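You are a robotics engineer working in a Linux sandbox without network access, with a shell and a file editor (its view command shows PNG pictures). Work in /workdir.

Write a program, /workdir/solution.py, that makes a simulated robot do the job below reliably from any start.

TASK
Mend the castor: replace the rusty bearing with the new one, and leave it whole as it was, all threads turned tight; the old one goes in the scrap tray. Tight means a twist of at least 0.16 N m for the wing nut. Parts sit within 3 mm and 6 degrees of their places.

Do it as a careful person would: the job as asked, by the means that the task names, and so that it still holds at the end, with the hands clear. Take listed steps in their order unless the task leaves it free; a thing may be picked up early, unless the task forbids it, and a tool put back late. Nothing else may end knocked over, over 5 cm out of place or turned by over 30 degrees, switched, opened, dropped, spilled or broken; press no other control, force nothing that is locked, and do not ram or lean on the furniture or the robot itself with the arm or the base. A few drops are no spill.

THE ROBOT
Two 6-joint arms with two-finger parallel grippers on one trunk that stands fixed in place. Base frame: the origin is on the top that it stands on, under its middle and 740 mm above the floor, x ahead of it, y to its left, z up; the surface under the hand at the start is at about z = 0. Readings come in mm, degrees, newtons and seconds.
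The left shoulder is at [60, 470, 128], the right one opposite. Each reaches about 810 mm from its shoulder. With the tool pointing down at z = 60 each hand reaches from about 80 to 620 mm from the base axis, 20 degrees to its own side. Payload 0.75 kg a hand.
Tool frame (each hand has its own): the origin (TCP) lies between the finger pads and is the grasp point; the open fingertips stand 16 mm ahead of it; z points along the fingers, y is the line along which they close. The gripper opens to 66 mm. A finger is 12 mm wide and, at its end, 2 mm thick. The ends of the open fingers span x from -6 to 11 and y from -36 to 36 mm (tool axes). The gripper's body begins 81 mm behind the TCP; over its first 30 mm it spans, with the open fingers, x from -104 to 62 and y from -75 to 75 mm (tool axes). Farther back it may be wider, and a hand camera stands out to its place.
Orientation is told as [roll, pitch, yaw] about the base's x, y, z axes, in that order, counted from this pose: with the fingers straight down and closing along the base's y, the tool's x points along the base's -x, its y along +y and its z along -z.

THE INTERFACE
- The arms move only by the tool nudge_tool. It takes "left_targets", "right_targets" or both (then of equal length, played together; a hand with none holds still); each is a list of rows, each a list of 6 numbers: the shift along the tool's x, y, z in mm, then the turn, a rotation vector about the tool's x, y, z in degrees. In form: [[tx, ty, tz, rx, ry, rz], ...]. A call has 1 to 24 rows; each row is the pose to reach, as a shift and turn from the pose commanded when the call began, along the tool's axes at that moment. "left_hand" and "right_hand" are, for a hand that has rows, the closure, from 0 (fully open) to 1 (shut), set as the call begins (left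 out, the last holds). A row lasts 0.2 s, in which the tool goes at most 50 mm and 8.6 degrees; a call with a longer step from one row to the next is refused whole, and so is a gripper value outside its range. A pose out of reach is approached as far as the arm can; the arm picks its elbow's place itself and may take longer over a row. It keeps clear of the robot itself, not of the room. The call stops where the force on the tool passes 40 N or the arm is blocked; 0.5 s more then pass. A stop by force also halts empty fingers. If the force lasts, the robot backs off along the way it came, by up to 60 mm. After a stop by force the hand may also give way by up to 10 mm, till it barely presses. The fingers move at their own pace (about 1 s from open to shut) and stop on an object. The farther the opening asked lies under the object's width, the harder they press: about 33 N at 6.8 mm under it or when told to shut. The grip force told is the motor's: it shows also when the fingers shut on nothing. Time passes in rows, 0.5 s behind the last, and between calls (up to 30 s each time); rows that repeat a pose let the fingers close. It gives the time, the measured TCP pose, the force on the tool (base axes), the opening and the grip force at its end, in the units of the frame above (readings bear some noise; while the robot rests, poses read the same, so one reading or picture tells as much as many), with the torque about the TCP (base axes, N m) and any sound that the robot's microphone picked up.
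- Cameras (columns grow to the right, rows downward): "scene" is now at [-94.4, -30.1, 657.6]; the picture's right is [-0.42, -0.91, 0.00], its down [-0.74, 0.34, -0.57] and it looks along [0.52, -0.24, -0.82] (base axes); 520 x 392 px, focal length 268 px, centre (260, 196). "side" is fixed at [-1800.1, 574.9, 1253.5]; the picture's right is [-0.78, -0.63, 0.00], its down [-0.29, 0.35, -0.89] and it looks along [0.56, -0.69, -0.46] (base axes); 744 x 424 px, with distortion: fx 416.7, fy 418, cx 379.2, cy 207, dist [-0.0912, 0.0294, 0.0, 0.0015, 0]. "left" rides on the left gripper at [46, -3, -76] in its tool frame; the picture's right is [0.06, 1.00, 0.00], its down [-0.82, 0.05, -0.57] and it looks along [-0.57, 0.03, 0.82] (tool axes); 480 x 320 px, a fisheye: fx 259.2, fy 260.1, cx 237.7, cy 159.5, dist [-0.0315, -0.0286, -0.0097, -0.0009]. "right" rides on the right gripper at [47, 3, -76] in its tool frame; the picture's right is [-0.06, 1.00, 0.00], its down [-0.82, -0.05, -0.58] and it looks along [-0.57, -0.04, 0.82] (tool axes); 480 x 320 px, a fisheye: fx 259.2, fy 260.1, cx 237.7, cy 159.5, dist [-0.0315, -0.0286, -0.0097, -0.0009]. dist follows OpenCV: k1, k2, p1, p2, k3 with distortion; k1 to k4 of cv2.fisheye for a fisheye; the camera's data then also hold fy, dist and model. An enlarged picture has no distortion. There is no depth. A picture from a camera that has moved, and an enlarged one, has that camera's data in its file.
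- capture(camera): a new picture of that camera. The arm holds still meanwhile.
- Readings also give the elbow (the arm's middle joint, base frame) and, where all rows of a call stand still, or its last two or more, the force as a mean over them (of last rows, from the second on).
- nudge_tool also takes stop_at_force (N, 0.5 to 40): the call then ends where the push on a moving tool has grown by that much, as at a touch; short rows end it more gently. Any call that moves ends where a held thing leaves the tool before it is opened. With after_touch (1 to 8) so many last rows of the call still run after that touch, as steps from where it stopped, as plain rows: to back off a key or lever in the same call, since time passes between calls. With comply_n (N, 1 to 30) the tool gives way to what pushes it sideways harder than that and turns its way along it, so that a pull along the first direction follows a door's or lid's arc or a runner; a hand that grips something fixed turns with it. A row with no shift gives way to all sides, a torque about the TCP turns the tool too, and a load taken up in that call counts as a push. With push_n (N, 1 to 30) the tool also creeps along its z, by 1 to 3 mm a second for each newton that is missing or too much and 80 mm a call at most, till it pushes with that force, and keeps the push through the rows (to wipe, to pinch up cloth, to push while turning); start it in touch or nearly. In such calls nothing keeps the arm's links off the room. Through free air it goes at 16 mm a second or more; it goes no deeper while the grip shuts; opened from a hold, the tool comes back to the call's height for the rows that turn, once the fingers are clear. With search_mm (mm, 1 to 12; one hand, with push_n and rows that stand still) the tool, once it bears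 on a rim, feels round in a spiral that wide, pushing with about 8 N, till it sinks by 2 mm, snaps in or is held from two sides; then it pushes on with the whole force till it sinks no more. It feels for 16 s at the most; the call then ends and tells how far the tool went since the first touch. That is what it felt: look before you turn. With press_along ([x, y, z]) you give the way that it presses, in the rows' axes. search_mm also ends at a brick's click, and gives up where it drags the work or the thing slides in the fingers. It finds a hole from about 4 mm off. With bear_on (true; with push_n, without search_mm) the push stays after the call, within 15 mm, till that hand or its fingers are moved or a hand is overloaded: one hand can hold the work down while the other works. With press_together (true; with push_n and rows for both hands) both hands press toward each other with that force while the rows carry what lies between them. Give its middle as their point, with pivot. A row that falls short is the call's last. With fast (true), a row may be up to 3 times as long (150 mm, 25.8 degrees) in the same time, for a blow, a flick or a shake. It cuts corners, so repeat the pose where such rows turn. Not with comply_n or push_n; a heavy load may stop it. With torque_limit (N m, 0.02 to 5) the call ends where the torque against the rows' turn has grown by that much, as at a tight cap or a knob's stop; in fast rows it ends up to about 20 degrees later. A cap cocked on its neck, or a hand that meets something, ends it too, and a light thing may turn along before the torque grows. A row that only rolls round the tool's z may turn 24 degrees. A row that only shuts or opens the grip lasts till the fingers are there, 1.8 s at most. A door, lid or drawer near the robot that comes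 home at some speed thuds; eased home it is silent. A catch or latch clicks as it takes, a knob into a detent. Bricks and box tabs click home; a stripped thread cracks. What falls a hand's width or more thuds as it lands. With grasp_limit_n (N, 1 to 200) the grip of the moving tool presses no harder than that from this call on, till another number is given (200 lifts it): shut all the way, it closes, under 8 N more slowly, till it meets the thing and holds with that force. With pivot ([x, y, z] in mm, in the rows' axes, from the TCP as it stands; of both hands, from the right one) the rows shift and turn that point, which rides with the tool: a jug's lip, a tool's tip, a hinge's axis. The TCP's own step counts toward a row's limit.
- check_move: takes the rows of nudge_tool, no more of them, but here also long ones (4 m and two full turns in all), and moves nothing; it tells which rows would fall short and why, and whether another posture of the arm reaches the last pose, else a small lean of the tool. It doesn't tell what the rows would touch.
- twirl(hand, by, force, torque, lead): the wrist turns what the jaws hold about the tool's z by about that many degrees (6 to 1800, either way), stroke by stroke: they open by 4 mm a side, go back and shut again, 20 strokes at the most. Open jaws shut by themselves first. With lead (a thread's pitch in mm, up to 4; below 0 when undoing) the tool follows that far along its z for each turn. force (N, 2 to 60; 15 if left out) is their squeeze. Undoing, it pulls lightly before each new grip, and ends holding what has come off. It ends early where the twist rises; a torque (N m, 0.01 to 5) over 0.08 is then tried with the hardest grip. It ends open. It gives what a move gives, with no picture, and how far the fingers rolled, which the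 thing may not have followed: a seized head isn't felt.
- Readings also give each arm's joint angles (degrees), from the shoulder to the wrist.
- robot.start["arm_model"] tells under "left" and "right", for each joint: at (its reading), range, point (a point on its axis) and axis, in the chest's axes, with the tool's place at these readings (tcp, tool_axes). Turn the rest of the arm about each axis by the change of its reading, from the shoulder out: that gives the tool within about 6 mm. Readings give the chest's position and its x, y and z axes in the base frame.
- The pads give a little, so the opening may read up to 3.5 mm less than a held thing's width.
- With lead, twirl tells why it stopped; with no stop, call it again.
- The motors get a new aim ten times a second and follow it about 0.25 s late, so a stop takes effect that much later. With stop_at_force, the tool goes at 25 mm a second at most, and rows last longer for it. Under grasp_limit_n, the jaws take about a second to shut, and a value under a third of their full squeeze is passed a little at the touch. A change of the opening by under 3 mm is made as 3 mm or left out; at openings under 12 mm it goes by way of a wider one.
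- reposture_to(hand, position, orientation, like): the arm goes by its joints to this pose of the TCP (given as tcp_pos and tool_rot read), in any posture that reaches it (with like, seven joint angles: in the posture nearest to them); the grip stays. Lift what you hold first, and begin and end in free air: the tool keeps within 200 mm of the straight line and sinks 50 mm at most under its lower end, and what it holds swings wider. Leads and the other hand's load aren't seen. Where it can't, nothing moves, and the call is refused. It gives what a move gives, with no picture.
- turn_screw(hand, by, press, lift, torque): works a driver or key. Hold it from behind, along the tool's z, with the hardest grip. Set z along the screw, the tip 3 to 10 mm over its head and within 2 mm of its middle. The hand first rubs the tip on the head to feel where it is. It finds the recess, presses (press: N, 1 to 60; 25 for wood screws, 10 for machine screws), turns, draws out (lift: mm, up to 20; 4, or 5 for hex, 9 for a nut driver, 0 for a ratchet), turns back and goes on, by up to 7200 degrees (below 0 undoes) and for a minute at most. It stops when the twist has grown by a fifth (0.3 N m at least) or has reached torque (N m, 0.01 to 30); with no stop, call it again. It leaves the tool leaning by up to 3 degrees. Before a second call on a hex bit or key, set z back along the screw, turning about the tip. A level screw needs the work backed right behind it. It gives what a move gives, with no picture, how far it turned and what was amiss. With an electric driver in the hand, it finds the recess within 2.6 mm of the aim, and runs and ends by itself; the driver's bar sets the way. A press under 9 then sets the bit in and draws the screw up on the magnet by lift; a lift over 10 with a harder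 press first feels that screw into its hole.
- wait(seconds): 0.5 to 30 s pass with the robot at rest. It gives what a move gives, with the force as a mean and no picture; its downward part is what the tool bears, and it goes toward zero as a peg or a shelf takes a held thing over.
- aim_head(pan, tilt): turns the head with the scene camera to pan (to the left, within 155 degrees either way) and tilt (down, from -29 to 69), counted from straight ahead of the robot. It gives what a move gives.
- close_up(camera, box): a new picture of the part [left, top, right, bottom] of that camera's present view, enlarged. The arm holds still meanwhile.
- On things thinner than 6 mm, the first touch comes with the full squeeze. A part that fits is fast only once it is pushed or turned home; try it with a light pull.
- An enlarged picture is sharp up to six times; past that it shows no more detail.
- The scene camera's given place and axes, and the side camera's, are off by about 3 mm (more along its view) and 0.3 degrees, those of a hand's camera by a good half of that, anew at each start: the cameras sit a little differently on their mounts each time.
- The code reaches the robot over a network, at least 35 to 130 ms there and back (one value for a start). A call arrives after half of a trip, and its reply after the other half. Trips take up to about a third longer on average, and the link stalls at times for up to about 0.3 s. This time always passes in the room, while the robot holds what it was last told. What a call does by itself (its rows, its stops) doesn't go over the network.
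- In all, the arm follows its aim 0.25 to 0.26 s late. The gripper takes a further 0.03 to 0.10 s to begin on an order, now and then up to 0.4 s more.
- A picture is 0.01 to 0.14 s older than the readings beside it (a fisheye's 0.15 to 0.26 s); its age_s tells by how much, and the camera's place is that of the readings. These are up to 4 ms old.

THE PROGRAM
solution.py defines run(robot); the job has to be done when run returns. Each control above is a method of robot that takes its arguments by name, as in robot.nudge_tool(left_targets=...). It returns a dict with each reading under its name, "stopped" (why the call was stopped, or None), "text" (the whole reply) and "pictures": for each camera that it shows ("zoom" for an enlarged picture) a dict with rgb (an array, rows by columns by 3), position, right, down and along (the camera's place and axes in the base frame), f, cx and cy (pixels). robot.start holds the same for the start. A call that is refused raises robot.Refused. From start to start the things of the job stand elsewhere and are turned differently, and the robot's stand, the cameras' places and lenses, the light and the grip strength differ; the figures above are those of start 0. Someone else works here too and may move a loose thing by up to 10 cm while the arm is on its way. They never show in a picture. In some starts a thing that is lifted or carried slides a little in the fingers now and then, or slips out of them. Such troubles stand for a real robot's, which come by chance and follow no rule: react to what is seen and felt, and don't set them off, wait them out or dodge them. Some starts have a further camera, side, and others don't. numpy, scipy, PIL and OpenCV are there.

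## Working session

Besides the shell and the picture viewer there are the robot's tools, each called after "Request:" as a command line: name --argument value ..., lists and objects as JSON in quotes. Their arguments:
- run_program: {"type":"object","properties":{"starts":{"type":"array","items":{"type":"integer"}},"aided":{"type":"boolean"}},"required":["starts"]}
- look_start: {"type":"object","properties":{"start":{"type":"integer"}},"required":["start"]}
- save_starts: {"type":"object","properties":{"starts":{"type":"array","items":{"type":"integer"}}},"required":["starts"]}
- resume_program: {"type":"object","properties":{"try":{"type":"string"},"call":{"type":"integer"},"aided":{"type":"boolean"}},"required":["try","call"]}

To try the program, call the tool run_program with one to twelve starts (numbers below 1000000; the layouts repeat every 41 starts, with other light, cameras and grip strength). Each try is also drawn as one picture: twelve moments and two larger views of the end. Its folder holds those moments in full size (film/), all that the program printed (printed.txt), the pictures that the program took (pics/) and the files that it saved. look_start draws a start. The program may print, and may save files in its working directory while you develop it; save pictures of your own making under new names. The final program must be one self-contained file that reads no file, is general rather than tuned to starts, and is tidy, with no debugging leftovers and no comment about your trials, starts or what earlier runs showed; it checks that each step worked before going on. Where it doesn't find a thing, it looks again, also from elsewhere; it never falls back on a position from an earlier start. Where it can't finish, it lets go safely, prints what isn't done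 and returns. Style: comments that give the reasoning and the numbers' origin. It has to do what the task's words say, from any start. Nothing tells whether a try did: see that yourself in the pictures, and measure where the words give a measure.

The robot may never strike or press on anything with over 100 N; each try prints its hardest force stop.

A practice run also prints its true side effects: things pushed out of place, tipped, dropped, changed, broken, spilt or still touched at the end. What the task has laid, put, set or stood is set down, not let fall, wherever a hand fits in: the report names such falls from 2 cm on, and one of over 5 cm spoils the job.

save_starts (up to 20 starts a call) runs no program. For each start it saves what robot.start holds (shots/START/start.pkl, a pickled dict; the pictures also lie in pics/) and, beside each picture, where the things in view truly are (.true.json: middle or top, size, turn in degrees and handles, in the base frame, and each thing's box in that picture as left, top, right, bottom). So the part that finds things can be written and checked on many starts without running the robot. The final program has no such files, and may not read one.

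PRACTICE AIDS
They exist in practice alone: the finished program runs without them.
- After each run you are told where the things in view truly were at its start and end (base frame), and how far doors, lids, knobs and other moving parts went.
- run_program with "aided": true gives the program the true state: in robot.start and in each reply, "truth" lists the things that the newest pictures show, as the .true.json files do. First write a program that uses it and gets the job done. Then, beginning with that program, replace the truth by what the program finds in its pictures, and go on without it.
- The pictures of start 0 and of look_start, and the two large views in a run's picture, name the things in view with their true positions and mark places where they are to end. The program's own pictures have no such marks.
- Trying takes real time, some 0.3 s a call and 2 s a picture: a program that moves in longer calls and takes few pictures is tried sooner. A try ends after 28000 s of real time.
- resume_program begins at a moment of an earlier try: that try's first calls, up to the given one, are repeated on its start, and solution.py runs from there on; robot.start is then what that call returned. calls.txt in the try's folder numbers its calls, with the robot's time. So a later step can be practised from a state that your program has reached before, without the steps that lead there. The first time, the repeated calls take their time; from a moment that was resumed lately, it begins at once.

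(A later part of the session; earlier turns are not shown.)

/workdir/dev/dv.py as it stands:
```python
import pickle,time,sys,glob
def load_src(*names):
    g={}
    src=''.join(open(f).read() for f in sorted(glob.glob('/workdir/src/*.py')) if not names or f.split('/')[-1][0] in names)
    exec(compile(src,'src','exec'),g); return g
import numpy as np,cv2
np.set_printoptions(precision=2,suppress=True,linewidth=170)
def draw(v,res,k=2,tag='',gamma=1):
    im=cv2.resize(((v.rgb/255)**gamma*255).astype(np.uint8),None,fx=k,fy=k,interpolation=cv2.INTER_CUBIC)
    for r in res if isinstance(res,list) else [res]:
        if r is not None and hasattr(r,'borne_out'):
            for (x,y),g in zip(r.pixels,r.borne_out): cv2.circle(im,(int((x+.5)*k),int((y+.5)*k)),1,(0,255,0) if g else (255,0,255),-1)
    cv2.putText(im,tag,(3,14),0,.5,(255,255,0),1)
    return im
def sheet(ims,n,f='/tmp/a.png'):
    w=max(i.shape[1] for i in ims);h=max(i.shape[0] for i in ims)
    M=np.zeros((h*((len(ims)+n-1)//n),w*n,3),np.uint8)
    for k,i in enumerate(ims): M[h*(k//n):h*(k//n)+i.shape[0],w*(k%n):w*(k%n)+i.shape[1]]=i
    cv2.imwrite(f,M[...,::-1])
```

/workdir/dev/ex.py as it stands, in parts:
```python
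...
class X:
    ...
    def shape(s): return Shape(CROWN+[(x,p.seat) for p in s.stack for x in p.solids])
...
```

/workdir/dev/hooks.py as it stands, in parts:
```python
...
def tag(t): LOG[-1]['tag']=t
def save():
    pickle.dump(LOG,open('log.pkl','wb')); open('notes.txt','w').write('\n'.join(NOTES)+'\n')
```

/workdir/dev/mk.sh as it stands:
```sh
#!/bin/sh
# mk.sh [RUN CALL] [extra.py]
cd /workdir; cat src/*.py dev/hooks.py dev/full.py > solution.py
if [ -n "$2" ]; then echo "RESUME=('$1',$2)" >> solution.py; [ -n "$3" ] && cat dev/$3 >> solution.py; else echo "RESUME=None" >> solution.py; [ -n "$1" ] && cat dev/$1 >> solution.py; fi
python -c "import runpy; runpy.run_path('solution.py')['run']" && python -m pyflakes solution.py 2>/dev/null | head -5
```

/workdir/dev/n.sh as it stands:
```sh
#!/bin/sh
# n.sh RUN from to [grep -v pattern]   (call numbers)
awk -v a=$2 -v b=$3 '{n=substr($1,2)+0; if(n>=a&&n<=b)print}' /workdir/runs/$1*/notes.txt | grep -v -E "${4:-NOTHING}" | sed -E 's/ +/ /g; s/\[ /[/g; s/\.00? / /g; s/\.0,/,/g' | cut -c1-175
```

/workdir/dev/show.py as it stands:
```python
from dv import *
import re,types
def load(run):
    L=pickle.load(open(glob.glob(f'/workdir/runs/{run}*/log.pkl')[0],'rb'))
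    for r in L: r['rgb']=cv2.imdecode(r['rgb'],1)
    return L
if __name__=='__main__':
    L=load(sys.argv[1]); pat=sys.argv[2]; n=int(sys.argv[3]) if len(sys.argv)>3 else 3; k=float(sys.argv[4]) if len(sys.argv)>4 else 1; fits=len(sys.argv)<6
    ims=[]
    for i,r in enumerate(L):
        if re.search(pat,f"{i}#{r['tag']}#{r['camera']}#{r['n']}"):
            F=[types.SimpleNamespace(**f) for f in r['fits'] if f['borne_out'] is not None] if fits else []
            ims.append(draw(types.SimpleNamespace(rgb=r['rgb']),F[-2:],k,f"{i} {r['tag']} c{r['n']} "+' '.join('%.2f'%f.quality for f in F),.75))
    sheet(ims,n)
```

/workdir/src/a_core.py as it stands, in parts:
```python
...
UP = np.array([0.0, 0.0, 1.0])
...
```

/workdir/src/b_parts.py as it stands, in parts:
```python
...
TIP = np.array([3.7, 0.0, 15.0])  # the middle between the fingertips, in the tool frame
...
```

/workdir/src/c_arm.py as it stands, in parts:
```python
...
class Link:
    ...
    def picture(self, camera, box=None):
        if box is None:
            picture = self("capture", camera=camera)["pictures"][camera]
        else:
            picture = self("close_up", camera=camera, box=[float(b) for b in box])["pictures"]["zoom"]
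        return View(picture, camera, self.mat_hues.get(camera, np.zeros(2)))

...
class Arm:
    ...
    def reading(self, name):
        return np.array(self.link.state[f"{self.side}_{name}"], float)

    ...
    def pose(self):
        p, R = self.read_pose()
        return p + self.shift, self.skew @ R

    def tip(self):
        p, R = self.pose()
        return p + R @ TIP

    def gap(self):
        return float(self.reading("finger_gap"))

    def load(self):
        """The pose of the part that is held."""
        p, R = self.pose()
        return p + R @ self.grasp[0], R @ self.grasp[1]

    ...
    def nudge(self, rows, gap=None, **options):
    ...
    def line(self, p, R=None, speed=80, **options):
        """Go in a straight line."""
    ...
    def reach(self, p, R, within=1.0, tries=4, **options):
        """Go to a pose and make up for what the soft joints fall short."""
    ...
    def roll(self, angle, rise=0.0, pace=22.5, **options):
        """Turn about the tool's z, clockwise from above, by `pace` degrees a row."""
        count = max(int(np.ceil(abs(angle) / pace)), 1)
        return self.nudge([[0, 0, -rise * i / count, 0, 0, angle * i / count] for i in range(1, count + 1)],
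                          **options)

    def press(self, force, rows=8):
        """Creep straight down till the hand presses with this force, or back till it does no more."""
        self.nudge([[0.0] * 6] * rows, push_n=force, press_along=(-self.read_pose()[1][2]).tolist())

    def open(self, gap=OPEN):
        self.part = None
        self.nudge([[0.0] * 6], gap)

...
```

View /tmp/a.png

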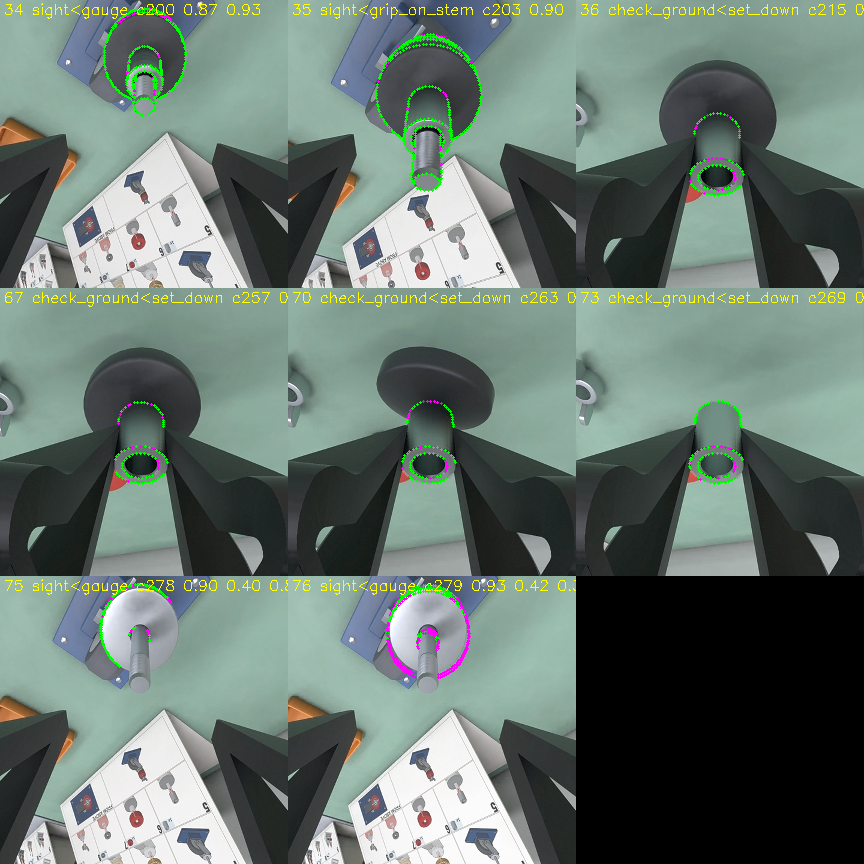

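```bash
cd /workdir/dev; cat > /tmp/q.py <<'E'
import sys; sys.path.insert(0,'/workdir/dev')
import pickle,glob
L=pickle.load(open(glob.glob('/workdir/runs/028*/log.pkl')[0],'rb'))
for i in (30,34,35,36,37,66,67,68,70,71,73):
    r=L[i]; print(i,r['n'],r['st']['clock'],r['camera'])
    for k in ('steel sleeve','dust cover','top race'):
        t=r['truth'].get(k); print('   ',k,{a:b for a,b in t.items() if a not in('name','box')} if t else None)
E
python /tmp/q.py | cut -c1-220; sed -n 205,216p ../runs/028*/calls.txt | cut -c1-200; cat ../runs/028*/printed.txt | head -20
```

```text
30 178 270.0 left
    steel sleeve {'centre': [350.0, 70.0, 172.0], 'size': [22.0, 22.0, 30.0], 'yaw': -90.0, 'tilt': 0, 'foot_top_z': [157.0, 187.0]}
    dust cover {'centre': [350.0, 70.0, 151.0], 'size': [58.0, 58.0, 12.0], 'yaw': -90.0, 'tilt': 0, 'foot_top_z': [145.0, 157.0]}
    top race {'centre': [350.0, 70.0, 141.0], 'size': [56.0, 56.0, 8.0], 'yaw': -90.0, 'tilt': 0, 'foot_top_z': [137.0, 145.0]}
34 200 304.2 left
    steel sleeve {'centre': [349.0, 71.0, 172.0], 'size': [22.0, 22.0, 30.0], 'yaw': -90.0, 'tilt': 0, 'foot_top_z': [157.0, 187.0]}
    dust cover {'centre': [350.0, 70.0, 151.0], 'size': [58.0, 58.0, 12.0], 'yaw': -90.0, 'tilt': 0, 'foot_top_z': [145.0, 157.0]}
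    top race {'centre': [350.0, 70.0, 141.0], 'size': [56.0, 56.0, 8.0], 'yaw': -90.0, 'tilt': 0, 'foot_top_z': [137.0, 145.0]}
35 203 307.8 left
    steel sleeve {'centre': [349.0, 71.0, 172.0], 'size': [22.0, 22.0, 30.0], 'yaw': -90.0, 'tilt': 0, 'foot_top_z': [157.0, 187.0]}
    dust cover {'centre': [350.0, 70.0, 151.0], 'size': [58.0, 58.0, 12.0], 'yaw': -90.0, 'tilt': 0, 'foot_top_z': [145.0, 157.0]}
    top race {'centre': [350.0, 70.0, 141.0], 'size': [56.0, 56.0, 8.0], 'yaw': -90.0, 'tilt': 0, 'foot_top_z': [137.0, 145.0]}
36 215 326.1 left
    steel sleeve {'centre': [368.0, 313.0, 83.0], 'size': [22.0, 22.0, 30.0], 'yaw': -48.0, 'tilt': 1, 'foot_top_z': [68.0, 98.0]}
    dust cover {'centre': [369.0, 312.0, 62.0], 'size': [58.0, 58.0, 12.0], 'yaw': -48.0, 'tilt': 1, 'foot_top_z': [56.0, 69.0]}
    top race {'centre': [350.0, 70.0, 141.0], 'size': [56.0, 56.0, 8.0], 'yaw': -90.0, 'tilt': 0, 'foot_top_z': [137.0, 145.0]}
37 218 331.1 scene
    steel sleeve {'centre': [238.0, 371.0, 304.0], 'size': [22.0, 22.0, 30.0], 'yaw': -51.0, 'tilt': 0, 'foot_top_z': [289.0, 319.0]}
    dust cover {'centre': [238.0, 370.0, 283.0], 'size': [58.0, 58.0, 12.0], 'yaw': -51.0, 'tilt': 0, 'foot_top_z': [277.0, 290.0]}
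    top race {'centre': [350.0, 70.0, 141.0], 'size': [56.0, 56.0, 8.0], 'yaw': -90.0, 'tilt': 0, 'foot_top_z': [137.0, 145.0]}
66 254 367.0 right
    steel sleeve {'centre': [238.0, 371.0, 308.0], 'size': [22.0, 22.0, 30.0], 'yaw': -51.0, 'tilt': 1, 'foot_top_z': [292.0, 323.0]}
    dust cover {'centre': [238.0, 370.0, 287.0], 'size': [58.0, 58.0, 12.0], 'yaw': -51.0, 'tilt': 1, 'foot_top_z': [280.0, 293.0]}
    top race {'centre': [350.0, 70.0, 141.0], 'size': [56.0, 56.0, 8.0], 'yaw': -90.0, 'tilt': 0, 'foot_top_z': [137.0, 145.0]}
67 257 377.4 left
    steel sleeve {'centre': [366.0, 312.0, 84.0], 'size': [22.0, 22.0, 30.0], 'yaw': -48.0, 'tilt': 1, 'foot_top_z': [69.0, 100.0]}
    dust cover {'centre': [366.0, 312.0, 63.0], 'size': [58.0, 58.0, 12.0], 'yaw': -48.0, 'tilt': 3, 'foot_top_z': [55.0, 71.0]}
    top race {'centre': [350.0, 70.0, 141.0], 'size': [56.0, 56.0, 8.0], 'yaw': -90.0, 'tilt': 0, 'foot_top_z': [137.0, 145.0]}
68 260 382.4 scene
    steel sleeve {'centre': [238.0, 371.0, 302.0], 'size': [22.0, 22.0, 30.0], 'yaw': -50.0, 'tilt': 0, 'foot_top_z': [287.0, 317.0]}
    dust cover {'centre': [237.0, 373.0, 277.0], 'size': [58.0, 58.0, 12.0], 'yaw': -50.0, 'tilt': 21, 'foot_top_z': [261.0, 293.0]}
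    top race {'centre': [350.0, 70.0, 141.0], 'size': [56.0, 56.0, 8.0], 'yaw': -90.0, 'tilt': 0, 'foot_top_z': [137.0, 145.0]}
70 263 386.5 left
    steel sleeve {'centre': [368.0, 312.0, 91.0], 'size': [22.0, 22.0, 30.0], 'yaw': -48.0, 'tilt': 2, 'foot_top_z': [76.0, 107.0]}
    dust cover {'centre': [366.0, 315.0, 65.0], 'size': [58.0, 58.0, 12.0], 'yaw': -47.0, 'tilt': 32, 'foot_top_z': [44.0, 86.0]}
    top race {'centre': [350.0, 70.0, 141.0], 'size': [56.0, 56.0, 8.0], 'yaw': -90.0, 'tilt': 0, 'foot_top_z': [137.0, 145.0]}
71 266 391.3 scene
    steel sleeve {'centre': [237.0, 371.0, 304.0], 'size': [22.0, 22.0, 30.0], 'yaw': -51.0, 'tilt': 1, 'foot_top_z': [289.0, 319.0]}
    dust cover {'centre': [233.0, 393.0, 6.0], 'size': [58.0, 58.0, 12.0], 'yaw': 122.0, 'tilt': 180, 'foot_top_z': [0.0, 12.0]}
    top race {'centre': [350.0, 70.0, 141.0], 'size': [56.0, 56.0, 8.0], 'yaw': -90.0, 'tilt': 0, 'foot_top_z': [137.0, 145.0]}
73 269 395.4 left
    steel sleeve {'centre': [368.0, 310.0, 90.0], 'size': [22.0, 22.0, 30.0], 'yaw': -48.0, 'tilt': 2, 'foot_top_z': [74.0, 105.0]}
    dust cover {'centre': [233.0, 393.0, 6.0], 'size': [58.0, 58.0, 12.0], 'yaw': 122.0, 'tilt': 180, 'foot_top_z': [0.0, 12.0]}
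    top race {'centre': [350.0, 70.0, 141.0], 'size': [56.0, 56.0, 8.0], 'yaw': -90.0, 'tilt': 0, 'foot_top_z': [137.0, 145.0]}
205 310.3 s nudge_tool
206 311.5 s nudge_tool
207 312.9 s nudge_tool
208 314.0 s nudge_tool
209 315.2 s nudge_tool
210 316.6 s nudge_tool
211 317.9 s nudge_tool
212 320.4 s nudge_tool
213 323.7 s nudge_tool
214 326.1 s nudge_tool
215 326.1 s close_up
216 330.0 s nudge_tool
Putting the steel sleeve aside: the place to set it down has changed
Putting the steel sleeve aside: the place to set it down has changed
Putting the steel sleeve aside: the place to set it down has changed
Putting the dust cover aside: the dust cover isn't on the stem
Putting the top race aside: the top race isn't on the stem
Putting the top race aside: the top race isn't on the stem
Putting the top race aside: the top race isn't on the stem
Putting the rusty bearing in the scrap tray: the rusty bearing isn't on the stem
Putting the rusty bearing in the scrap tray: the rusty bearing isn't on the stem
Putting the rusty bearing in the scrap tray: the rusty bearing isn't on the stem
Putting the rusty bearing in the scrap tray: the rusty bearing isn't on the stem
Putting the rusty bearing in the scrap tray: the rusty bearing isn't on the stem
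Putting the rusty bearing in the scrap tray: the rusty bearing isn't on the stem
Traceback (most recent call last):
  File "solution.py", line 1768, in run
    main(J)
    ~~~~^^^
  File "solution.py", line 1772, in main
    def main(J): J.mend()
                 ~~~~~~^^
```

```bash
cd /workdir; ls runs; for d in runs/*; do n=$(grep -c "" $d/calls.txt 2>/dev/null); s=$(grep -i -c "sleeve" $d/notes.txt $d/printed.txt 2>/dev/null | tr '\n' ' ' | sed 's/runs[^ ]*\///g'); echo $d $n $s; done | awk '$2>60'
```

```text
004_start1
005_start1
006_start1
007_start1
008_start0
008_start1
009_start0
009_start1
009_start42
009_start83
010_start1
011_start1
012_start1
013_start1
014_start1
015_start1
016_start1
017_start1
018_start1
019_start1
020_start1
021_start1
022_start1
023_start1
024_start1
025_start10
025_start30
025_start31
026_start30
026_start31
027_start13
028_start13
runs/008_start0 94 printed.txt:0
runs/008_start1 94 printed.txt:0
runs/010_start1 61 printed.txt:0
runs/011_start1 printed.txt:0
runs/012_start1 89 printed.txt:0
runs/013_start1 71 printed.txt:0
runs/014_start1 200 printed.txt:0
runs/016_start1 101 printed.txt:0
runs/017_start1 262 printed.txt:5
runs/018_start1 266 printed.txt:0
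runs/019_start1 260 printed.txt:0
runs/020_start1 260 printed.txt:0
runs/021_start1 260 printed.txt:0
runs/022_start1 258 printed.txt:0
runs/023_start1 275 printed.txt:0
runs/024_start1 528 printed.txt:7
runs/025_start10 printed.txt:0
runs/025_start30 printed.txt:0
runs/025_start31 printed.txt:0
runs/028_start13 969 notes.txt:148 printed.txt:3
```

```bash
cd /workdir/dev; cat > x1.py <<'E'

def tr(J,label):
    a=J.fitter; v=J.link.picture(a.side,a.NEAR); tag(label)
    print(label,'tip',a.tip(),'F',a.reading('contact_force'),'gap',a.gap(),*[(k[:6],TRUTH[k]['centre'],TRUTH[k]['foot_top_z'],TRUTH[k]['yaw'],TRUTH[k]['tilt']) for k in('steel sleeve','dust cover')])
def main(J):
    a=J.fitter; tr(J,'before')
    a.nudge([[0.0]*6],0,grasp_limit_n=200); tr(J,'gripped')
    for dz in (4,5,8):
        a.line(a.pose()[0]+dz*UP,speed=60); tr(J,'up')
    a.roll(30); tr(J,'rolled')
    a.roll(-30); tr(J,'rolled')
    J.link('wait',seconds=10); tr(J,'waited')
E
./mk.sh 028 197 x1.py
```

```text
(no output)
```

Request:
resume_program --try "028_start13" --call 209 --aided true

```text
start 13: the program ran to its end; ended at 333 s after 15 calls; force stops 0; side effects: castor sleeve is still touched; picture: runs/029_start13/film.png
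truly, at the start (base frame, mm): new bearing middle [116.0, 50.0, 5.0], turned 70.0 degrees; top race middle [350.0, 70.0, 141.0], turned -90.0 degrees; dust cover middle [350.0, 70.0, 151.0], turned -90.0 degrees; steel sleeve middle [350.0, 70.0, 172.0], turned -90.0 degrees; red bumper middle [350.0, 70.0, 168.0], turned -90.0 degrees; thick washer middle [350.0, 70.0, 190.0], turned -90.0 degrees; wing nut middle [350.0, 70.0, 206.0], turned -90.0 degrees; rusty bearing middle [350.0, 70.0, 133.0], turned -90.0 degrees; castor scrap top [330.0, -230.0, 4.0], turned -90.0 degrees; letter o tile middle [320.0, 515.0, 29.0], turned -90.0 degrees; rupee tile middle [235.0, 515.0, 29.0], turned -90.0 degrees; figure nine tile middle [320.0, 585.0, 29.0], turned -90.0 degrees; letter y tile middle [235.0, 585.0, 29.0], turned -90.0 degrees; figure one tile middle [405.0, 585.0, 29.0], turned -90.0 degrees; tile stand middle [320.0, 585.0, 8.0], turned -90.0 degrees; letter i tile middle [320.0, 655.0, 29.0], turned -90.0 degrees
truly, at the end (base frame, mm): new bearing middle [116.0, 50.0, 5.0], turned 70.0 degrees; top race middle [350.0, 70.0, 141.0], turned -90.0 degrees; dust cover middle [350.0, 70.0, 151.0], turned -76.0 degrees; steel sleeve middle [349.0, 70.0, 186.0], turned -76.0 degrees; red bumper middle [444.0, 237.0, 11.0], turned -66.0 degrees; thick washer middle [235.0, 147.0, 3.0], turned -96.0 degrees; wing nut middle [351.0, 205.0, 12.0], turned -36.0 degrees; rusty bearing middle [350.0, 70.0, 133.0], turned -90.0 degrees; castor scrap top [330.0, -230.0, 4.0], turned -90.0 degrees; scrap tray middle [330.0, -230.0, 14.0], turned -90.0 degrees; leaflet middle [580.0, -242.0, 133.0], turned -90.0 degrees; green pump head middle [277.0, -660.0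, 14.0], turned -90.0 degrees; valve ball middle [410.0, -650.0, 44.0], turned -90.0 degrees
before tip [348.   71.8 169.6] F [ 6.  -7.9  0.7] gap 65.9 ('steel ', [349.0, 71.0, 172.0], [157.0, 187.0], -90.0, 0) ('dust c', [350.0, 70.0, 151.0], [145.0, 157.0], -90.0, 0)
gripped tip [348.4  72.7 169.8] F [ 5.5 -7.7  1.2] gap 20.8 ('steel ', [350.0, 70.0, 172.0], [157.0, 187.0], -90.0, 0) ('dust c', [350.0, 70.0, 151.0], [145.0, 157.0], -90.0, 0)
up tip [347.9  72.7 170.5] F [ 0.7  0.5 -7.5] gap 20.8 ('steel ', [349.0, 71.0, 173.0], [158.0, 188.0], -90.0, 0) ('dust c', [349.0, 70.0, 152.0], [146.0, 158.0], -90.0, 0)
up tip [347.   73.4 174. ] F [ 0.4  1.2 -7.2] gap 19.7 ('steel ', [349.0, 70.0, 176.0], [161.0, 191.0], -75.0, 0) ('dust c', [350.0, 70.0, 155.0], [149.0, 162.0], -75.0, 1)
up tip [347.1  73.5 180.6] F [ 1.1 -1.4 -6.2] gap 19.7 ('steel ', [349.0, 70.0, 183.0], [168.0, 198.0], -75.0, 1) ('dust c', [350.0, 70.0, 162.0], [155.0, 168.0], -75.0, 1)
rolled tip [348.4  73.9 181.6] F [ 3.1 -3.6 -6.2] gap 20.2 ('steel ', [350.0, 70.0, 183.0], [168.0, 199.0], -104.0, 3) ('dust c', [351.0, 70.0, 162.0], [155.0, 170.0], -104.0, 3)
rolled tip [346.7  73.8 182.1] F [ 0.9 -0.1 -5.9] gap 19.7 ('steel ', [349.0, 70.0, 183.0], [168.0, 199.0], -76.0, 1) ('dust c', [349.0, 70.0, 162.0], [156.0, 169.0], -76.0, 0)
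waited tip [347.   73.7 184.5] F [ 2.6 -1.7 -2.8] gap 19.7 ('steel ', [349.0, 70.0, 186.0], [171.0, 201.0], -76.0, 1) ('dust c', [350.0, 70.0, 151.0], [145.0, 157.0], -76.0, 0)
left [('steel sleeve', 'aside')] calls 212 pics 8 real 27 cpu 1
```

```bash
cd /workdir/dev; cat > x1.py <<'E'

def tr(J,label):
    a=J.fitter; v=J.link.picture(a.side,a.NEAR); tag(label)
    print(label,'tip',a.tip(),'F',a.reading('contact_force'),'gap',a.gap(),*[(k[:6],TRUTH[k]['centre'],TRUTH[k]['foot_top_z'],TRUTH[k]['yaw'],TRUTH[k]['tilt']) for k in('steel sleeve','dust cover')])
def main(J):
    a=J.fitter; p,R=a.pose()
    for sq in (7,15,200,7):
        a.reach(p,R,1,3)
        a.nudge([[0.0]*6],0,grasp_limit_n=sq); tr(J,'gripped %d'%sq)
        for dz in (5,8):
            a.line(a.pose()[0]+dz*UP,speed=60); tr(J,'up')
        a.line(a.pose()[0]-10*UP); a.press(3,4); a.open(); tr(J,'let go')
E
./mk.sh 028 197 x1.py
```

```text
(no output)
```

Request:
resume_program --try "028_start13" --call 209 --aided true

```text
start 13: the program ran to its end; ended at 364 s after 49 calls; force stops 0; side effects: none; picture: runs/030_start13/film.png
truly, at the start (base frame, mm): new bearing middle [116.0, 50.0, 5.0], turned 70.0 degrees; top race middle [350.0, 70.0, 141.0], turned -90.0 degrees; dust cover middle [350.0, 70.0, 151.0], turned -90.0 degrees; steel sleeve middle [350.0, 70.0, 172.0], turned -90.0 degrees; red bumper middle [350.0, 70.0, 168.0], turned -90.0 degrees; thick washer middle [350.0, 70.0, 190.0], turned -90.0 degrees; wing nut middle [350.0, 70.0, 206.0], turned -90.0 degrees; rusty bearing middle [350.0, 70.0, 133.0], turned -90.0 degrees; castor scrap top [330.0, -230.0, 4.0], turned -90.0 degrees; letter o tile middle [320.0, 515.0, 29.0], turned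 -90.0 degrees; rupee tile middle [235.0, 515.0, 29.0], turned -90.0 degrees; figure nine tile middle [320.0, 585.0, 29.0], turned -90.0 degrees; letter y tile middle [235.0, 585.0, 29.0], turned -90.0 degrees; figure one tile middle [405.0, 585.0, 29.0], turned -90.0 degrees; tile stand middle [320.0, 585.0, 8.0], turned -90.0 degrees; letter i tile middle [320.0, 655.0, 29.0], turned -90.0 degrees
truly, at the end (base frame, mm): new bearing middle [116.0, 50.0, 5.0], turned 70.0 degrees; top race middle [349.0, 70.0, 141.0], turned -89.0 degrees; dust cover middle [349.0, 70.0, 151.0], turned -89.0 degrees; steel sleeve middle [350.0, 69.0, 172.0], turned -76.0 degrees; red bumper middle [444.0, 237.0, 11.0], turned -66.0 degrees; thick washer middle [235.0, 147.0, 3.0], turned -96.0 degrees; wing nut middle [351.0, 205.0, 12.0], turned -36.0 degrees; rusty bearing middle [350.0, 70.0, 133.0], turned -90.0 degrees; castor scrap top [330.0, -230.0, 4.0], turned -90.0 degrees; scrap tray middle [330.0, -230.0, 14.0], turned -90.0 degrees; leaflet middle [580.0, -242.0, 133.0], turned -90.0 degrees; green pump head middle [277.0, -660.0, 14.0], turned -90.0 degrees; valve ball middle [410.0, -650.0, 44.0], turned -90.0 degrees
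4] F [-0.9  3.5 -5.9] gap 20.0 ('steel ', [350.0, 70.0, 181.0], [165.0, 196.0], -75.0, 1) ('dust c', [349.0, 70.0, 151.0], [145.0, 157.0], -89.0, 0)
let go tip [347.7  73.3 169.1] F [ 1.4 -2.1  3.9] gap 65.6 ('steel ', [350.0, 69.0, 172.0], [157.0, 187.0], -75.0, 0) ('dust c', [349.0, 70.0, 151.0], [145.0, 157.0], -89.0, 0)
gripped 15 tip [348.3  71.2 170. ] F [-3.6  5.9  0.6] gap 20.0 ('steel ', [349.0, 70.0, 172.0], [157.0, 187.0], -77.0, 0) ('dust c', [349.0, 70.0, 151.0], [145.0, 157.0], -89.0, 0)
up tip [348.2  71.7 171.8] F [ 4.5 -5.3  0.6] gap 20.0 ('steel ', [349.0, 70.0, 174.0], [159.0, 189.0], -77.0, 0) ('dust c', [349.0, 70.0, 151.0], [145.0, 157.0], -89.0, 0)
up tip [348.5  71.6 177.4] F [ 2.2 -0.5 -6.9] gap 20.0 ('steel ', [349.0, 70.0, 179.0], [164.0, 195.0], -77.0, 0) ('dust c', [349.0, 70.0, 151.0], [145.0, 157.0], -89.0, 0)
let go tip [348.7  70.8 169.4] F [-0.4  0.   0.1] gap 65.6 ('steel ', [350.0, 69.0, 172.0], [157.0, 187.0], -77.0, 0) ('dust c', [349.0, 70.0, 151.0], [145.0, 157.0], -89.0, 0)
gripped 200 tip [348.2  71.9 169.9] F [-0.9  1.8  0.6] gap 19.7 ('steel ', [350.0, 69.0, 172.0], [157.0, 187.0], -77.0, 0) ('dust c', [349.0, 70.0, 151.0], [145.0, 157.0], -89.0, 0)
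up tip [347.5  72.  172.3] F [-3.8  5.1 -5.8] gap 19.7 ('steel ', [349.0, 70.0, 175.0], [159.0, 190.0], -77.0, 0) ('dust c', [349.0, 70.0, 151.0], [145.0, 157.0], -89.0, 0)
up tip [347.7  71.9 180.4] F [-4.3  5.1 -5.8] gap 19.7 ('steel ', [349.0, 70.0, 183.0], [167.0, 198.0], -77.0, 0) ('dust c', [349.0, 70.0, 151.0], [145.0, 157.0], -89.0, 0)
let go tip [349.5  70.5 165.9] F [ 2.4 -1.   3.8] gap 65.9 ('steel ', [350.0, 69.0, 172.0], [157.0, 187.0], -77.0, 0) ('dust c', [349.0, 70.0, 151.0], [145.0, 157.0], -89.0, 0)
gripped 7 tip [349.4  72.  170.2] F [0.4 1.8 0.7] gap 20.2 ('steel ', [350.0, 70.0, 172.0], [157.0, 187.0], -77.0, 0) ('dust c', [349.0, 70.0, 151.0], [145.0, 157.0], -89.0, 0)
up tip [349.2  71.7 175. ] F [-2.2  5.1 -5.3] gap 20.2 ('steel ', [351.0, 70.0, 177.0], [162.0, 192.0], -77.0, 0) ('dust c', [349.0, 70.0, 151.0], [145.0, 157.0], -89.0, 0)
up tip [349.2  71.8 183.9] F [-2.   3.8 -6.1] gap 20.2 ('steel ', [350.0, 70.0, 186.0], [171.0, 201.0], -77.0, 0) ('dust c', [349.0, 70.0, 151.0], [145.0, 157.0], -89.0, 0)
let go tip [350.1  70.  167.3] F [ 0.  -0.6  3.6] gap 65.6 ('steel ', [350.0, 69.0, 172.0], [157.0, 187.0], -76.0, 0) ('dust c', [349.0, 70.0, 151.0], [145.0, 157.0], -89.0, 0)
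left [('steel sleeve', 'aside')] calls 246 pics 16 real 70 cpu 1
```

```bash
cd /workdir; head -4 runs/030*/printed.txt | cut -c1-230; grep -i -E "sleeve|cover" runs/024*/printed.txt runs/017*/printed.txt | cut -c1-260
```

```text
gripped 7 tip [347.6  72.5 170.5] F [ 3.7 -3.   0.1] gap 21.3 ('steel ', [350.0, 70.0, 172.0], [157.0, 187.0], -89.0, 1) ('dust c', [350.0, 70.0, 151.0], [145.0, 157.0], -89.0, 0)
up tip [346.9  73.4 172.6] F [-0.4  2.6 -6.9] gap 21.1 ('steel ', [349.0, 70.0, 174.0], [159.0, 189.0], -86.0, 0) ('dust c', [349.0, 70.0, 151.0], [145.0, 157.0], -89.0, 0)
up tip [346.2  74.1 179.4] F [-0.9  3.5 -5.9] gap 20.0 ('steel ', [350.0, 70.0, 181.0], [165.0, 196.0], -75.0, 1) ('dust c', [349.0, 70.0, 151.0], [145.0, 157.0], -89.0, 0)
let go tip [347.7  73.3 169.1] F [ 1.4 -2.1  3.9] gap 65.6 ('steel ', [350.0, 69.0, 172.0], [157.0, 187.0], -75.0, 0) ('dust c', [349.0, 70.0, 151.0], [145.0, 157.0], -89.0, 0)
runs/024_start1/printed.txt:dust cover
runs/024_start1/printed.txt:== mark got dust cover 365
runs/024_start1/printed.txt:  sight gate on dust cover q 0.33 [-0.2 -5.9  1.4 -0.2  0.1] shift [-7.   0.1  2. ] [-1.1  1.5  0. ]
runs/024_start1/printed.txt:  sight poised dust cover q 0.27 [ 1.7 -1.8  0.3 -0.2 -0.1] shift [-8.6  1.8  1.7] [-1.   1.6  0. ]
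runs/024_start1/printed.txt:  sight poised dust cover q 0.35 [0.4 0.3 0.2 0.  0. ] shift [-9.   1.5  1.5] [-1.   1.6  0. ]
runs/024_start1/printed.txt:  sight done dust cover q 0.51 [-1.6  7.1 -0.1  0.  -0.6] shift [-6.4 -5.5  1.6] [-1.   2.1  0.1]
runs/024_start1/printed.txt:== mark dust cover 386
runs/024_start1/printed.txt:steel sleeve
runs/024_start1/printed.txt:== mark got steel sleeve 399
runs/024_start1/printed.txt:  sight gate on steel sleeve q 0.54 [-1.3  1.3  2.   0.6 -0.6] shift [-4.  -5.6 -0.2] [-1.6  2.7  0. ]
runs/024_start1/printed.txt:  sight poised steel sleeve q 0.42 [1.3 0.7 0.1 0.  0.1] shift [-5.4 -6.3 -0.4] [-1.6  2.6  0. ]
runs/024_start1/printed.txt:  sight poised steel sleeve q 0.47 [-0.9 -0.6  0.3  0.2 -0.1] shift [-4.4 -5.4 -0.7] [-1.8  2.7  0. ]
runs/024_start1/printed.txt:  sight done steel sleeve q 0.46 [-0.5 -0.1  1.  -0.7  0.1] shift [-4.1 -6.5 -1.7] [-1.1  2.6  0.1]
runs/024_start1/printed.txt:== mark steel sleeve 424
runs/017_start1/printed.txt:steel sleeve
runs/017_start1/printed.txt:  sight gate steel sleeve q 0.80 [-0.2 -0.1 -0.1  0.3  0. ] shift [-6.3 -6.7 -0.3] [-2.3 -0.2  0. ]
runs/017_start1/printed.txt:  sight above steel sleeve q 0.83 [-0.2 -0.7 -0.3  0.  -0.1] shift [-6. -6.  0.] [-2.4 -0.1  0. ]
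runs/017_start1/printed.txt:  sight lifted steel sleeve q 0.76 [-0.2  0.9  0.3 -0.1 -0.5] shift [-4.9 -7.1 -0.3] [-2.3  0.4  0. ]
runs/017_start1/printed.txt:== mark steel sleeve 187
runs/017_start1/printed.txt:dust cover
runs/017_start1/printed.txt:  sight gate dust cover q 0.73 [-0.3 -0.   0.4  0.1 -0.2] shift [-4.4 -6.8 -0.6] [-2.5  0.5  0. ]
runs/017_start1/printed.txt:  sight above dust cover q 0.72 [ 1.  -1.6 -0.6 -0.1 -0.2] shift [-5.3 -5.2 -0. ] [-2.3  0.7  0. ]
runs/017_start1/printed.txt:  sight lifted dust cover q 0.68 [ 0.4  1.3 -1.6 -0.1  0. ] shift [-5.8 -6.6  1.6] [-2.2  0.7  0. ]
runs/017_start1/printed.txt:== mark dust cover 211
```

```bash
cd /workdir/dev; cat > x1.py <<'E'

def tr(J,label):
    a=J.fitter; v=J.link.picture(a.side,a.NEAR); tag(label)
    print(label,a.tip()[2].round(1),a.gap(),*[(TRUTH[k]['centre'],TRUTH[k]['yaw'],TRUTH[k]['tilt']) for k in('steel sleeve','dust cover')])
    return TRUTH['dust cover']['centre'][2]>153
def main(J):
    a=J.fitter; p,R=a.pose(); tr(J,'before')
    a.nudge([[0.0]*6],0,grasp_limit_n=200); tr(J,'gripped')
    a.line(a.pose()[0]+14*UP,speed=60); tr(J,'up')
    for i in range(2):
        a.line(a.pose()[0]-9*UP); a.press(3,4); a.open(); tr(J,'let go')
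        a.reach(p,R,1,3); a.nudge([[0.0]*6],0,grasp_limit_n=7)
        a.line(a.pose()[0]+14*UP,speed=60)
        if not tr(J,'up'): return
    for ax in ([1,0,0],[0,1,0]):
        ax=np.array(ax,float)
        a.nudge([[0,0,0,*(s*7*ax)] for s in (.5,1,1,.5,0,-.5,-1,-1,-.5,0)],pivot=TIP.tolist())
        if not tr(J,'rocked'): return
    a.nudge([[0,0,s,0,0,0] for s in (-15,0,-15,0,0)],fast=True); tr(J,'shaken')
E
./mk.sh 028 197 x1.py
```

```text
(no output)
```

Request:
resume_program --try "028_start13" --call 209 --aided true

```text
start 13: the program ran to its end; ended at 347 s after 27 calls; force stops 0; side effects: castor sleeve is still touched; picture: runs/031_start13/film.png
truly, at the start (base frame, mm): new bearing middle [116.0, 50.0, 5.0], turned 70.0 degrees; top race middle [350.0, 70.0, 141.0], turned -90.0 degrees; dust cover middle [350.0, 70.0, 151.0], turned -90.0 degrees; steel sleeve middle [350.0, 70.0, 172.0], turned -90.0 degrees; red bumper middle [350.0, 70.0, 168.0], turned -90.0 degrees; thick washer middle [350.0, 70.0, 190.0], turned -90.0 degrees; wing nut middle [350.0, 70.0, 206.0], turned -90.0 degrees; rusty bearing middle [350.0, 70.0, 133.0], turned -90.0 degrees; castor scrap top [330.0, -230.0, 4.0], turned -90.0 degrees; letter o tile middle [320.0, 515.0, 29.0], turned -90.0 degrees; rupee tile middle [235.0, 515.0, 29.0], turned -90.0 degrees; figure nine tile middle [320.0, 585.0, 29.0], turned -90.0 degrees; letter y tile middle [235.0, 585.0, 29.0], turned -90.0 degrees; figure one tile middle [405.0, 585.0, 29.0], turned -90.0 degrees; tile stand middle [320.0, 585.0, 8.0], turned -90.0 degrees; letter i tile middle [320.0, 655.0, 29.0], turned -90.0 degrees
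truly, at the end (base frame, mm): new bearing middle [116.0, 50.0, 5.0], turned 70.0 degrees; top race middle [350.0, 70.0, 141.0], turned -90.0 degrees; dust cover middle [350.0, 70.0, 151.0], turned -82.0 degrees; steel sleeve middle [350.0, 69.0, 185.0], turned -76.0 degrees; red bumper middle [444.0, 237.0, 11.0], turned -66.0 degrees; thick washer middle [235.0, 147.0, 3.0], turned -96.0 degrees; wing nut middle [351.0, 205.0, 12.0], turned -36.0 degrees; rusty bearing middle [350.0, 70.0, 133.0], turned -90.0 degrees; castor scrap top [330.0, -230.0, 4.0], turned -90.0 degrees; scrap tray middle [330.0, -230.0, 14.0], turned -90.0 degrees; leaflet middle [580.0, -242.0, 133.0], turned -90.0 degrees; green pump head middle [277.0, -660.0, 14.0], turned -90.0 degrees; valve ball middle [410.0, -650.0, 44.0], turned -90.0 degrees
before 169.6 65.9 ([349.0, 71.0, 172.0], -90.0, 0) ([350.0, 70.0, 151.0], -90.0, 0)
gripped 169.8 20.8 ([350.0, 70.0, 172.0], -90.0, 0) ([350.0, 70.0, 151.0], -90.0, 0)
up 179.3 20.0 ([349.0, 70.0, 181.0], -76.0, 0) ([350.0, 70.0, 161.0], -76.0, 0)
let go 169.2 65.6 ([350.0, 70.0, 172.0], -76.0, 0) ([350.0, 69.0, 151.0], -76.0, 0)
up 182.3 20.0 ([349.0, 70.0, 184.0], -76.0, 0) ([350.0, 69.0, 163.0], -76.0, 0)
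let go 168.9 65.9 ([350.0, 70.0, 172.0], -76.0, 0) ([350.0, 69.0, 151.0], -76.0, 0)
up 182.7 20.0 ([349.0, 70.0, 184.0], -76.0, 0) ([350.0, 69.0, 162.0], -76.0, 2)
rocked 186.4 20.0 ([350.0, 69.0, 185.0], -76.0, 1) ([350.0, 70.0, 151.0], -82.0, 0)
left [('steel sleeve', 'aside')] calls 224 pics 8 real 47 cpu 1
```

```bash
cd /workdir/dev; ./n.sh 028 12 145 'Turned|shift|^\S+ +[lr] |colour' | awk '/wing nut q/{print $1,$3,"q",$8,$(NF-12),$(NF-11),$(NF-10),$(NF-9),$(NF-8),$(NF-7),$(NF-6),"true",$(NF-2),$(NF-1)}' | head -40; grep colour ../runs/028*/notes.txt | head -60 | awk '{$1="";print}' | sort | uniq | cut -c1-70 | awk 'NR%3==0'; python - <<'E'
import sys; sys.path.insert(0,'/workdir/dev')
from show import *
L=load('028'); im=L[37]['rgb']; print(im.shape)
from PIL import Image
Image.fromarray(im).resize((im.shape[1]*2,im.shape[0]*2),Image.LANCZOS).save('/tmp/a.png')
E
```

```text
[15] 6 q 0.41 71.4 193.3] tilt 0 yaw -4 TRUE true 194 -90
[15] 6 q 0.42 71.6 193.7] tilt 0.1 yaw 1 TRUE true 194 -90
[15] 6 q 0.43 71.6 193.9] tilt 0.1 yaw -3 TRUE true 194 -90
[15] 6 q 0.42 71.9 194.5] tilt 0.1 yaw 6 TRUE true 194 -90
[15] 6 q 0.43 71.9 194.7] tilt 0.1 yaw 0 TRUE true 194 -90
[15] 6 q 0.37 71.3 193.2] tilt 0 yaw 39 TRUE true 194 -90
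[15] 6 q 0.37 71.5 193.6] tilt 0 yaw 39 TRUE true 194 -90
[15] 6 q 0.37 71.5 193.7] tilt 0.1 yaw 38 TRUE true 194 -90
[15] 6 q 0.41 71.8 194.7] tilt 0.1 yaw 38 TRUE true 194 -90
[15] 6 q 0.41 71.9 194.7] tilt 0.1 yaw 38 TRUE true 194 -90
[15] 6 q 0.77 71.4 193.3] tilt 0 yaw 90 TRUE true 194 -90
[15] 6 q 0.40 71.4 193.3] tilt 0 yaw 138 TRUE true 194 -90
[15] 6 q 0.44 71.6 193.8] tilt 0 yaw 137 TRUE true 194 -90
[15] 6 q 0.44 71.6 193.9] tilt 0.1 yaw 136 TRUE true 194 -90
[15] 6 q 0.81 71.9 194.7] tilt 0.1 yaw 90 TRUE true 194 -90
[15] 6 q 0.82 71.9 194.8] tilt 0.1 yaw 90 TRUE true 194 -90
[19] 7 q 0.67 71.8 194.8] tilt 0 yaw 91 TRUE true 194 -90
[26] 8 q 0.46 71.4 193.6] tilt 0 yaw -153 TRUE true 194 -11
[26] 8 q 0.48 71.3 193.2] tilt 0 yaw -163 TRUE true 194 -11
[26] 8 q 0.74 71.2 193.1] tilt 0.1 yaw 166 TRUE true 194 -11
[26] 8 q 0.72 71.4 193.6] tilt 0 yaw 166 TRUE true 194 -11
[35] 9 q 0.78 71.2 193.4] tilt 0 yaw -144 TRUE true 194 37
[35] 9 q 0.47 71.1 193.4] tilt 0 yaw 164 TRUE true 194 37
[35] 9 q 0.78 71.2 193.4] tilt 0.1 yaw -144 TRUE true 194 37
[35] 9 q 0.77 71.2 193.4] tilt 0.1 yaw -144 TRUE true 194 37
[43] 10 q 0.78 71.3 194.2] tilt 0 yaw 9 TRUE true 195 -167
[43] 10 q 0.78 71.3 194.1] tilt 0 yaw 9 TRUE true 195 -167
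[50] 11 q 0.78 71.1 194.3] tilt 0 yaw 33 TRUE true 195 -143
[50] 11 q 0.49 71.2 194.4] tilt 0 yaw 11 TRUE true 195 -143
[50] 11 q 0.78 71.1 194.2] tilt 0 yaw 33 TRUE true 195 -143
[50] 11 q 0.78 71.1 194.2] tilt 0 yaw 33 TRUE true 195 -143
[57] 12 q 0.85 71.1 195.1] tilt 0 yaw -145 TRUE true 196 38
[57] 12 q 0.47 71.1 195.1] tilt 0 yaw -172 TRUE true 196 38
[57] 12 q 0.85 71.1 195.1] tilt 0 yaw -145 TRUE true 196 38
[57] 12 q 0.85 71.1 195.1] tilt 0.1 yaw -145 TRUE true 196 38
[65] 13 q 0.78 71.1 195.9] tilt 0 yaw 37 TRUE true 197 -143
[65] 13 q 0.50 71.1 195.9] tilt 0 yaw -15 TRUE true 197 -143
[65] 13 q 0.50 71.1 195.9] tilt 0 yaw -15 TRUE true 197 -143
[65] 13 q 0.49 71.1 195.9] tilt 0.1 yaw -14 TRUE true 197 -143
[65] 13 q 0.80 71.1 195.9] tilt 0.3 yaw 37 TRUE true 197 -143
 colour left rusty bearing False 0.20 0.16 4.96 share 0.00
 colour left rusty bearing False 0.20 0.16 5.05 share 0.00
 colour left rusty bearing False 0.20 0.16 5.08 share 0.00
 colour left rusty bearing False 0.20 0.16 5.16 share 0.00
 colour left steel sleeve True 0.20 0.15 5.09 share 1.00
 colour left top race True 0.13 0.23 3.73 share 0.57
 colour left wing nut True 0.19 0.14 4.84 share 1.00
 colour left wing nut True 0.19 0.17 4.81 share 1.00
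 colour left wing nut True 0.19 0.17 4.84 share 1.00
 colour left wing nut True 0.19 0.17 4.87 share 1.00
 colour right top race False 0.03 0.17 3.12 share 0.33
 colour right top race False 0.37 -0.38 4.21 share 0.08
 colour right top race True 0.05 0.18 3.25 share 0.71
 colour scene dust cover True 0.21 0.16 4.05 share 1.00
 colour scene steel sleeve True 0.19 0.14 4.81 share 0.81
 colour scene steel sleeve True 0.19 0.14 4.83 share 0.75
(392, 520, 3)
```

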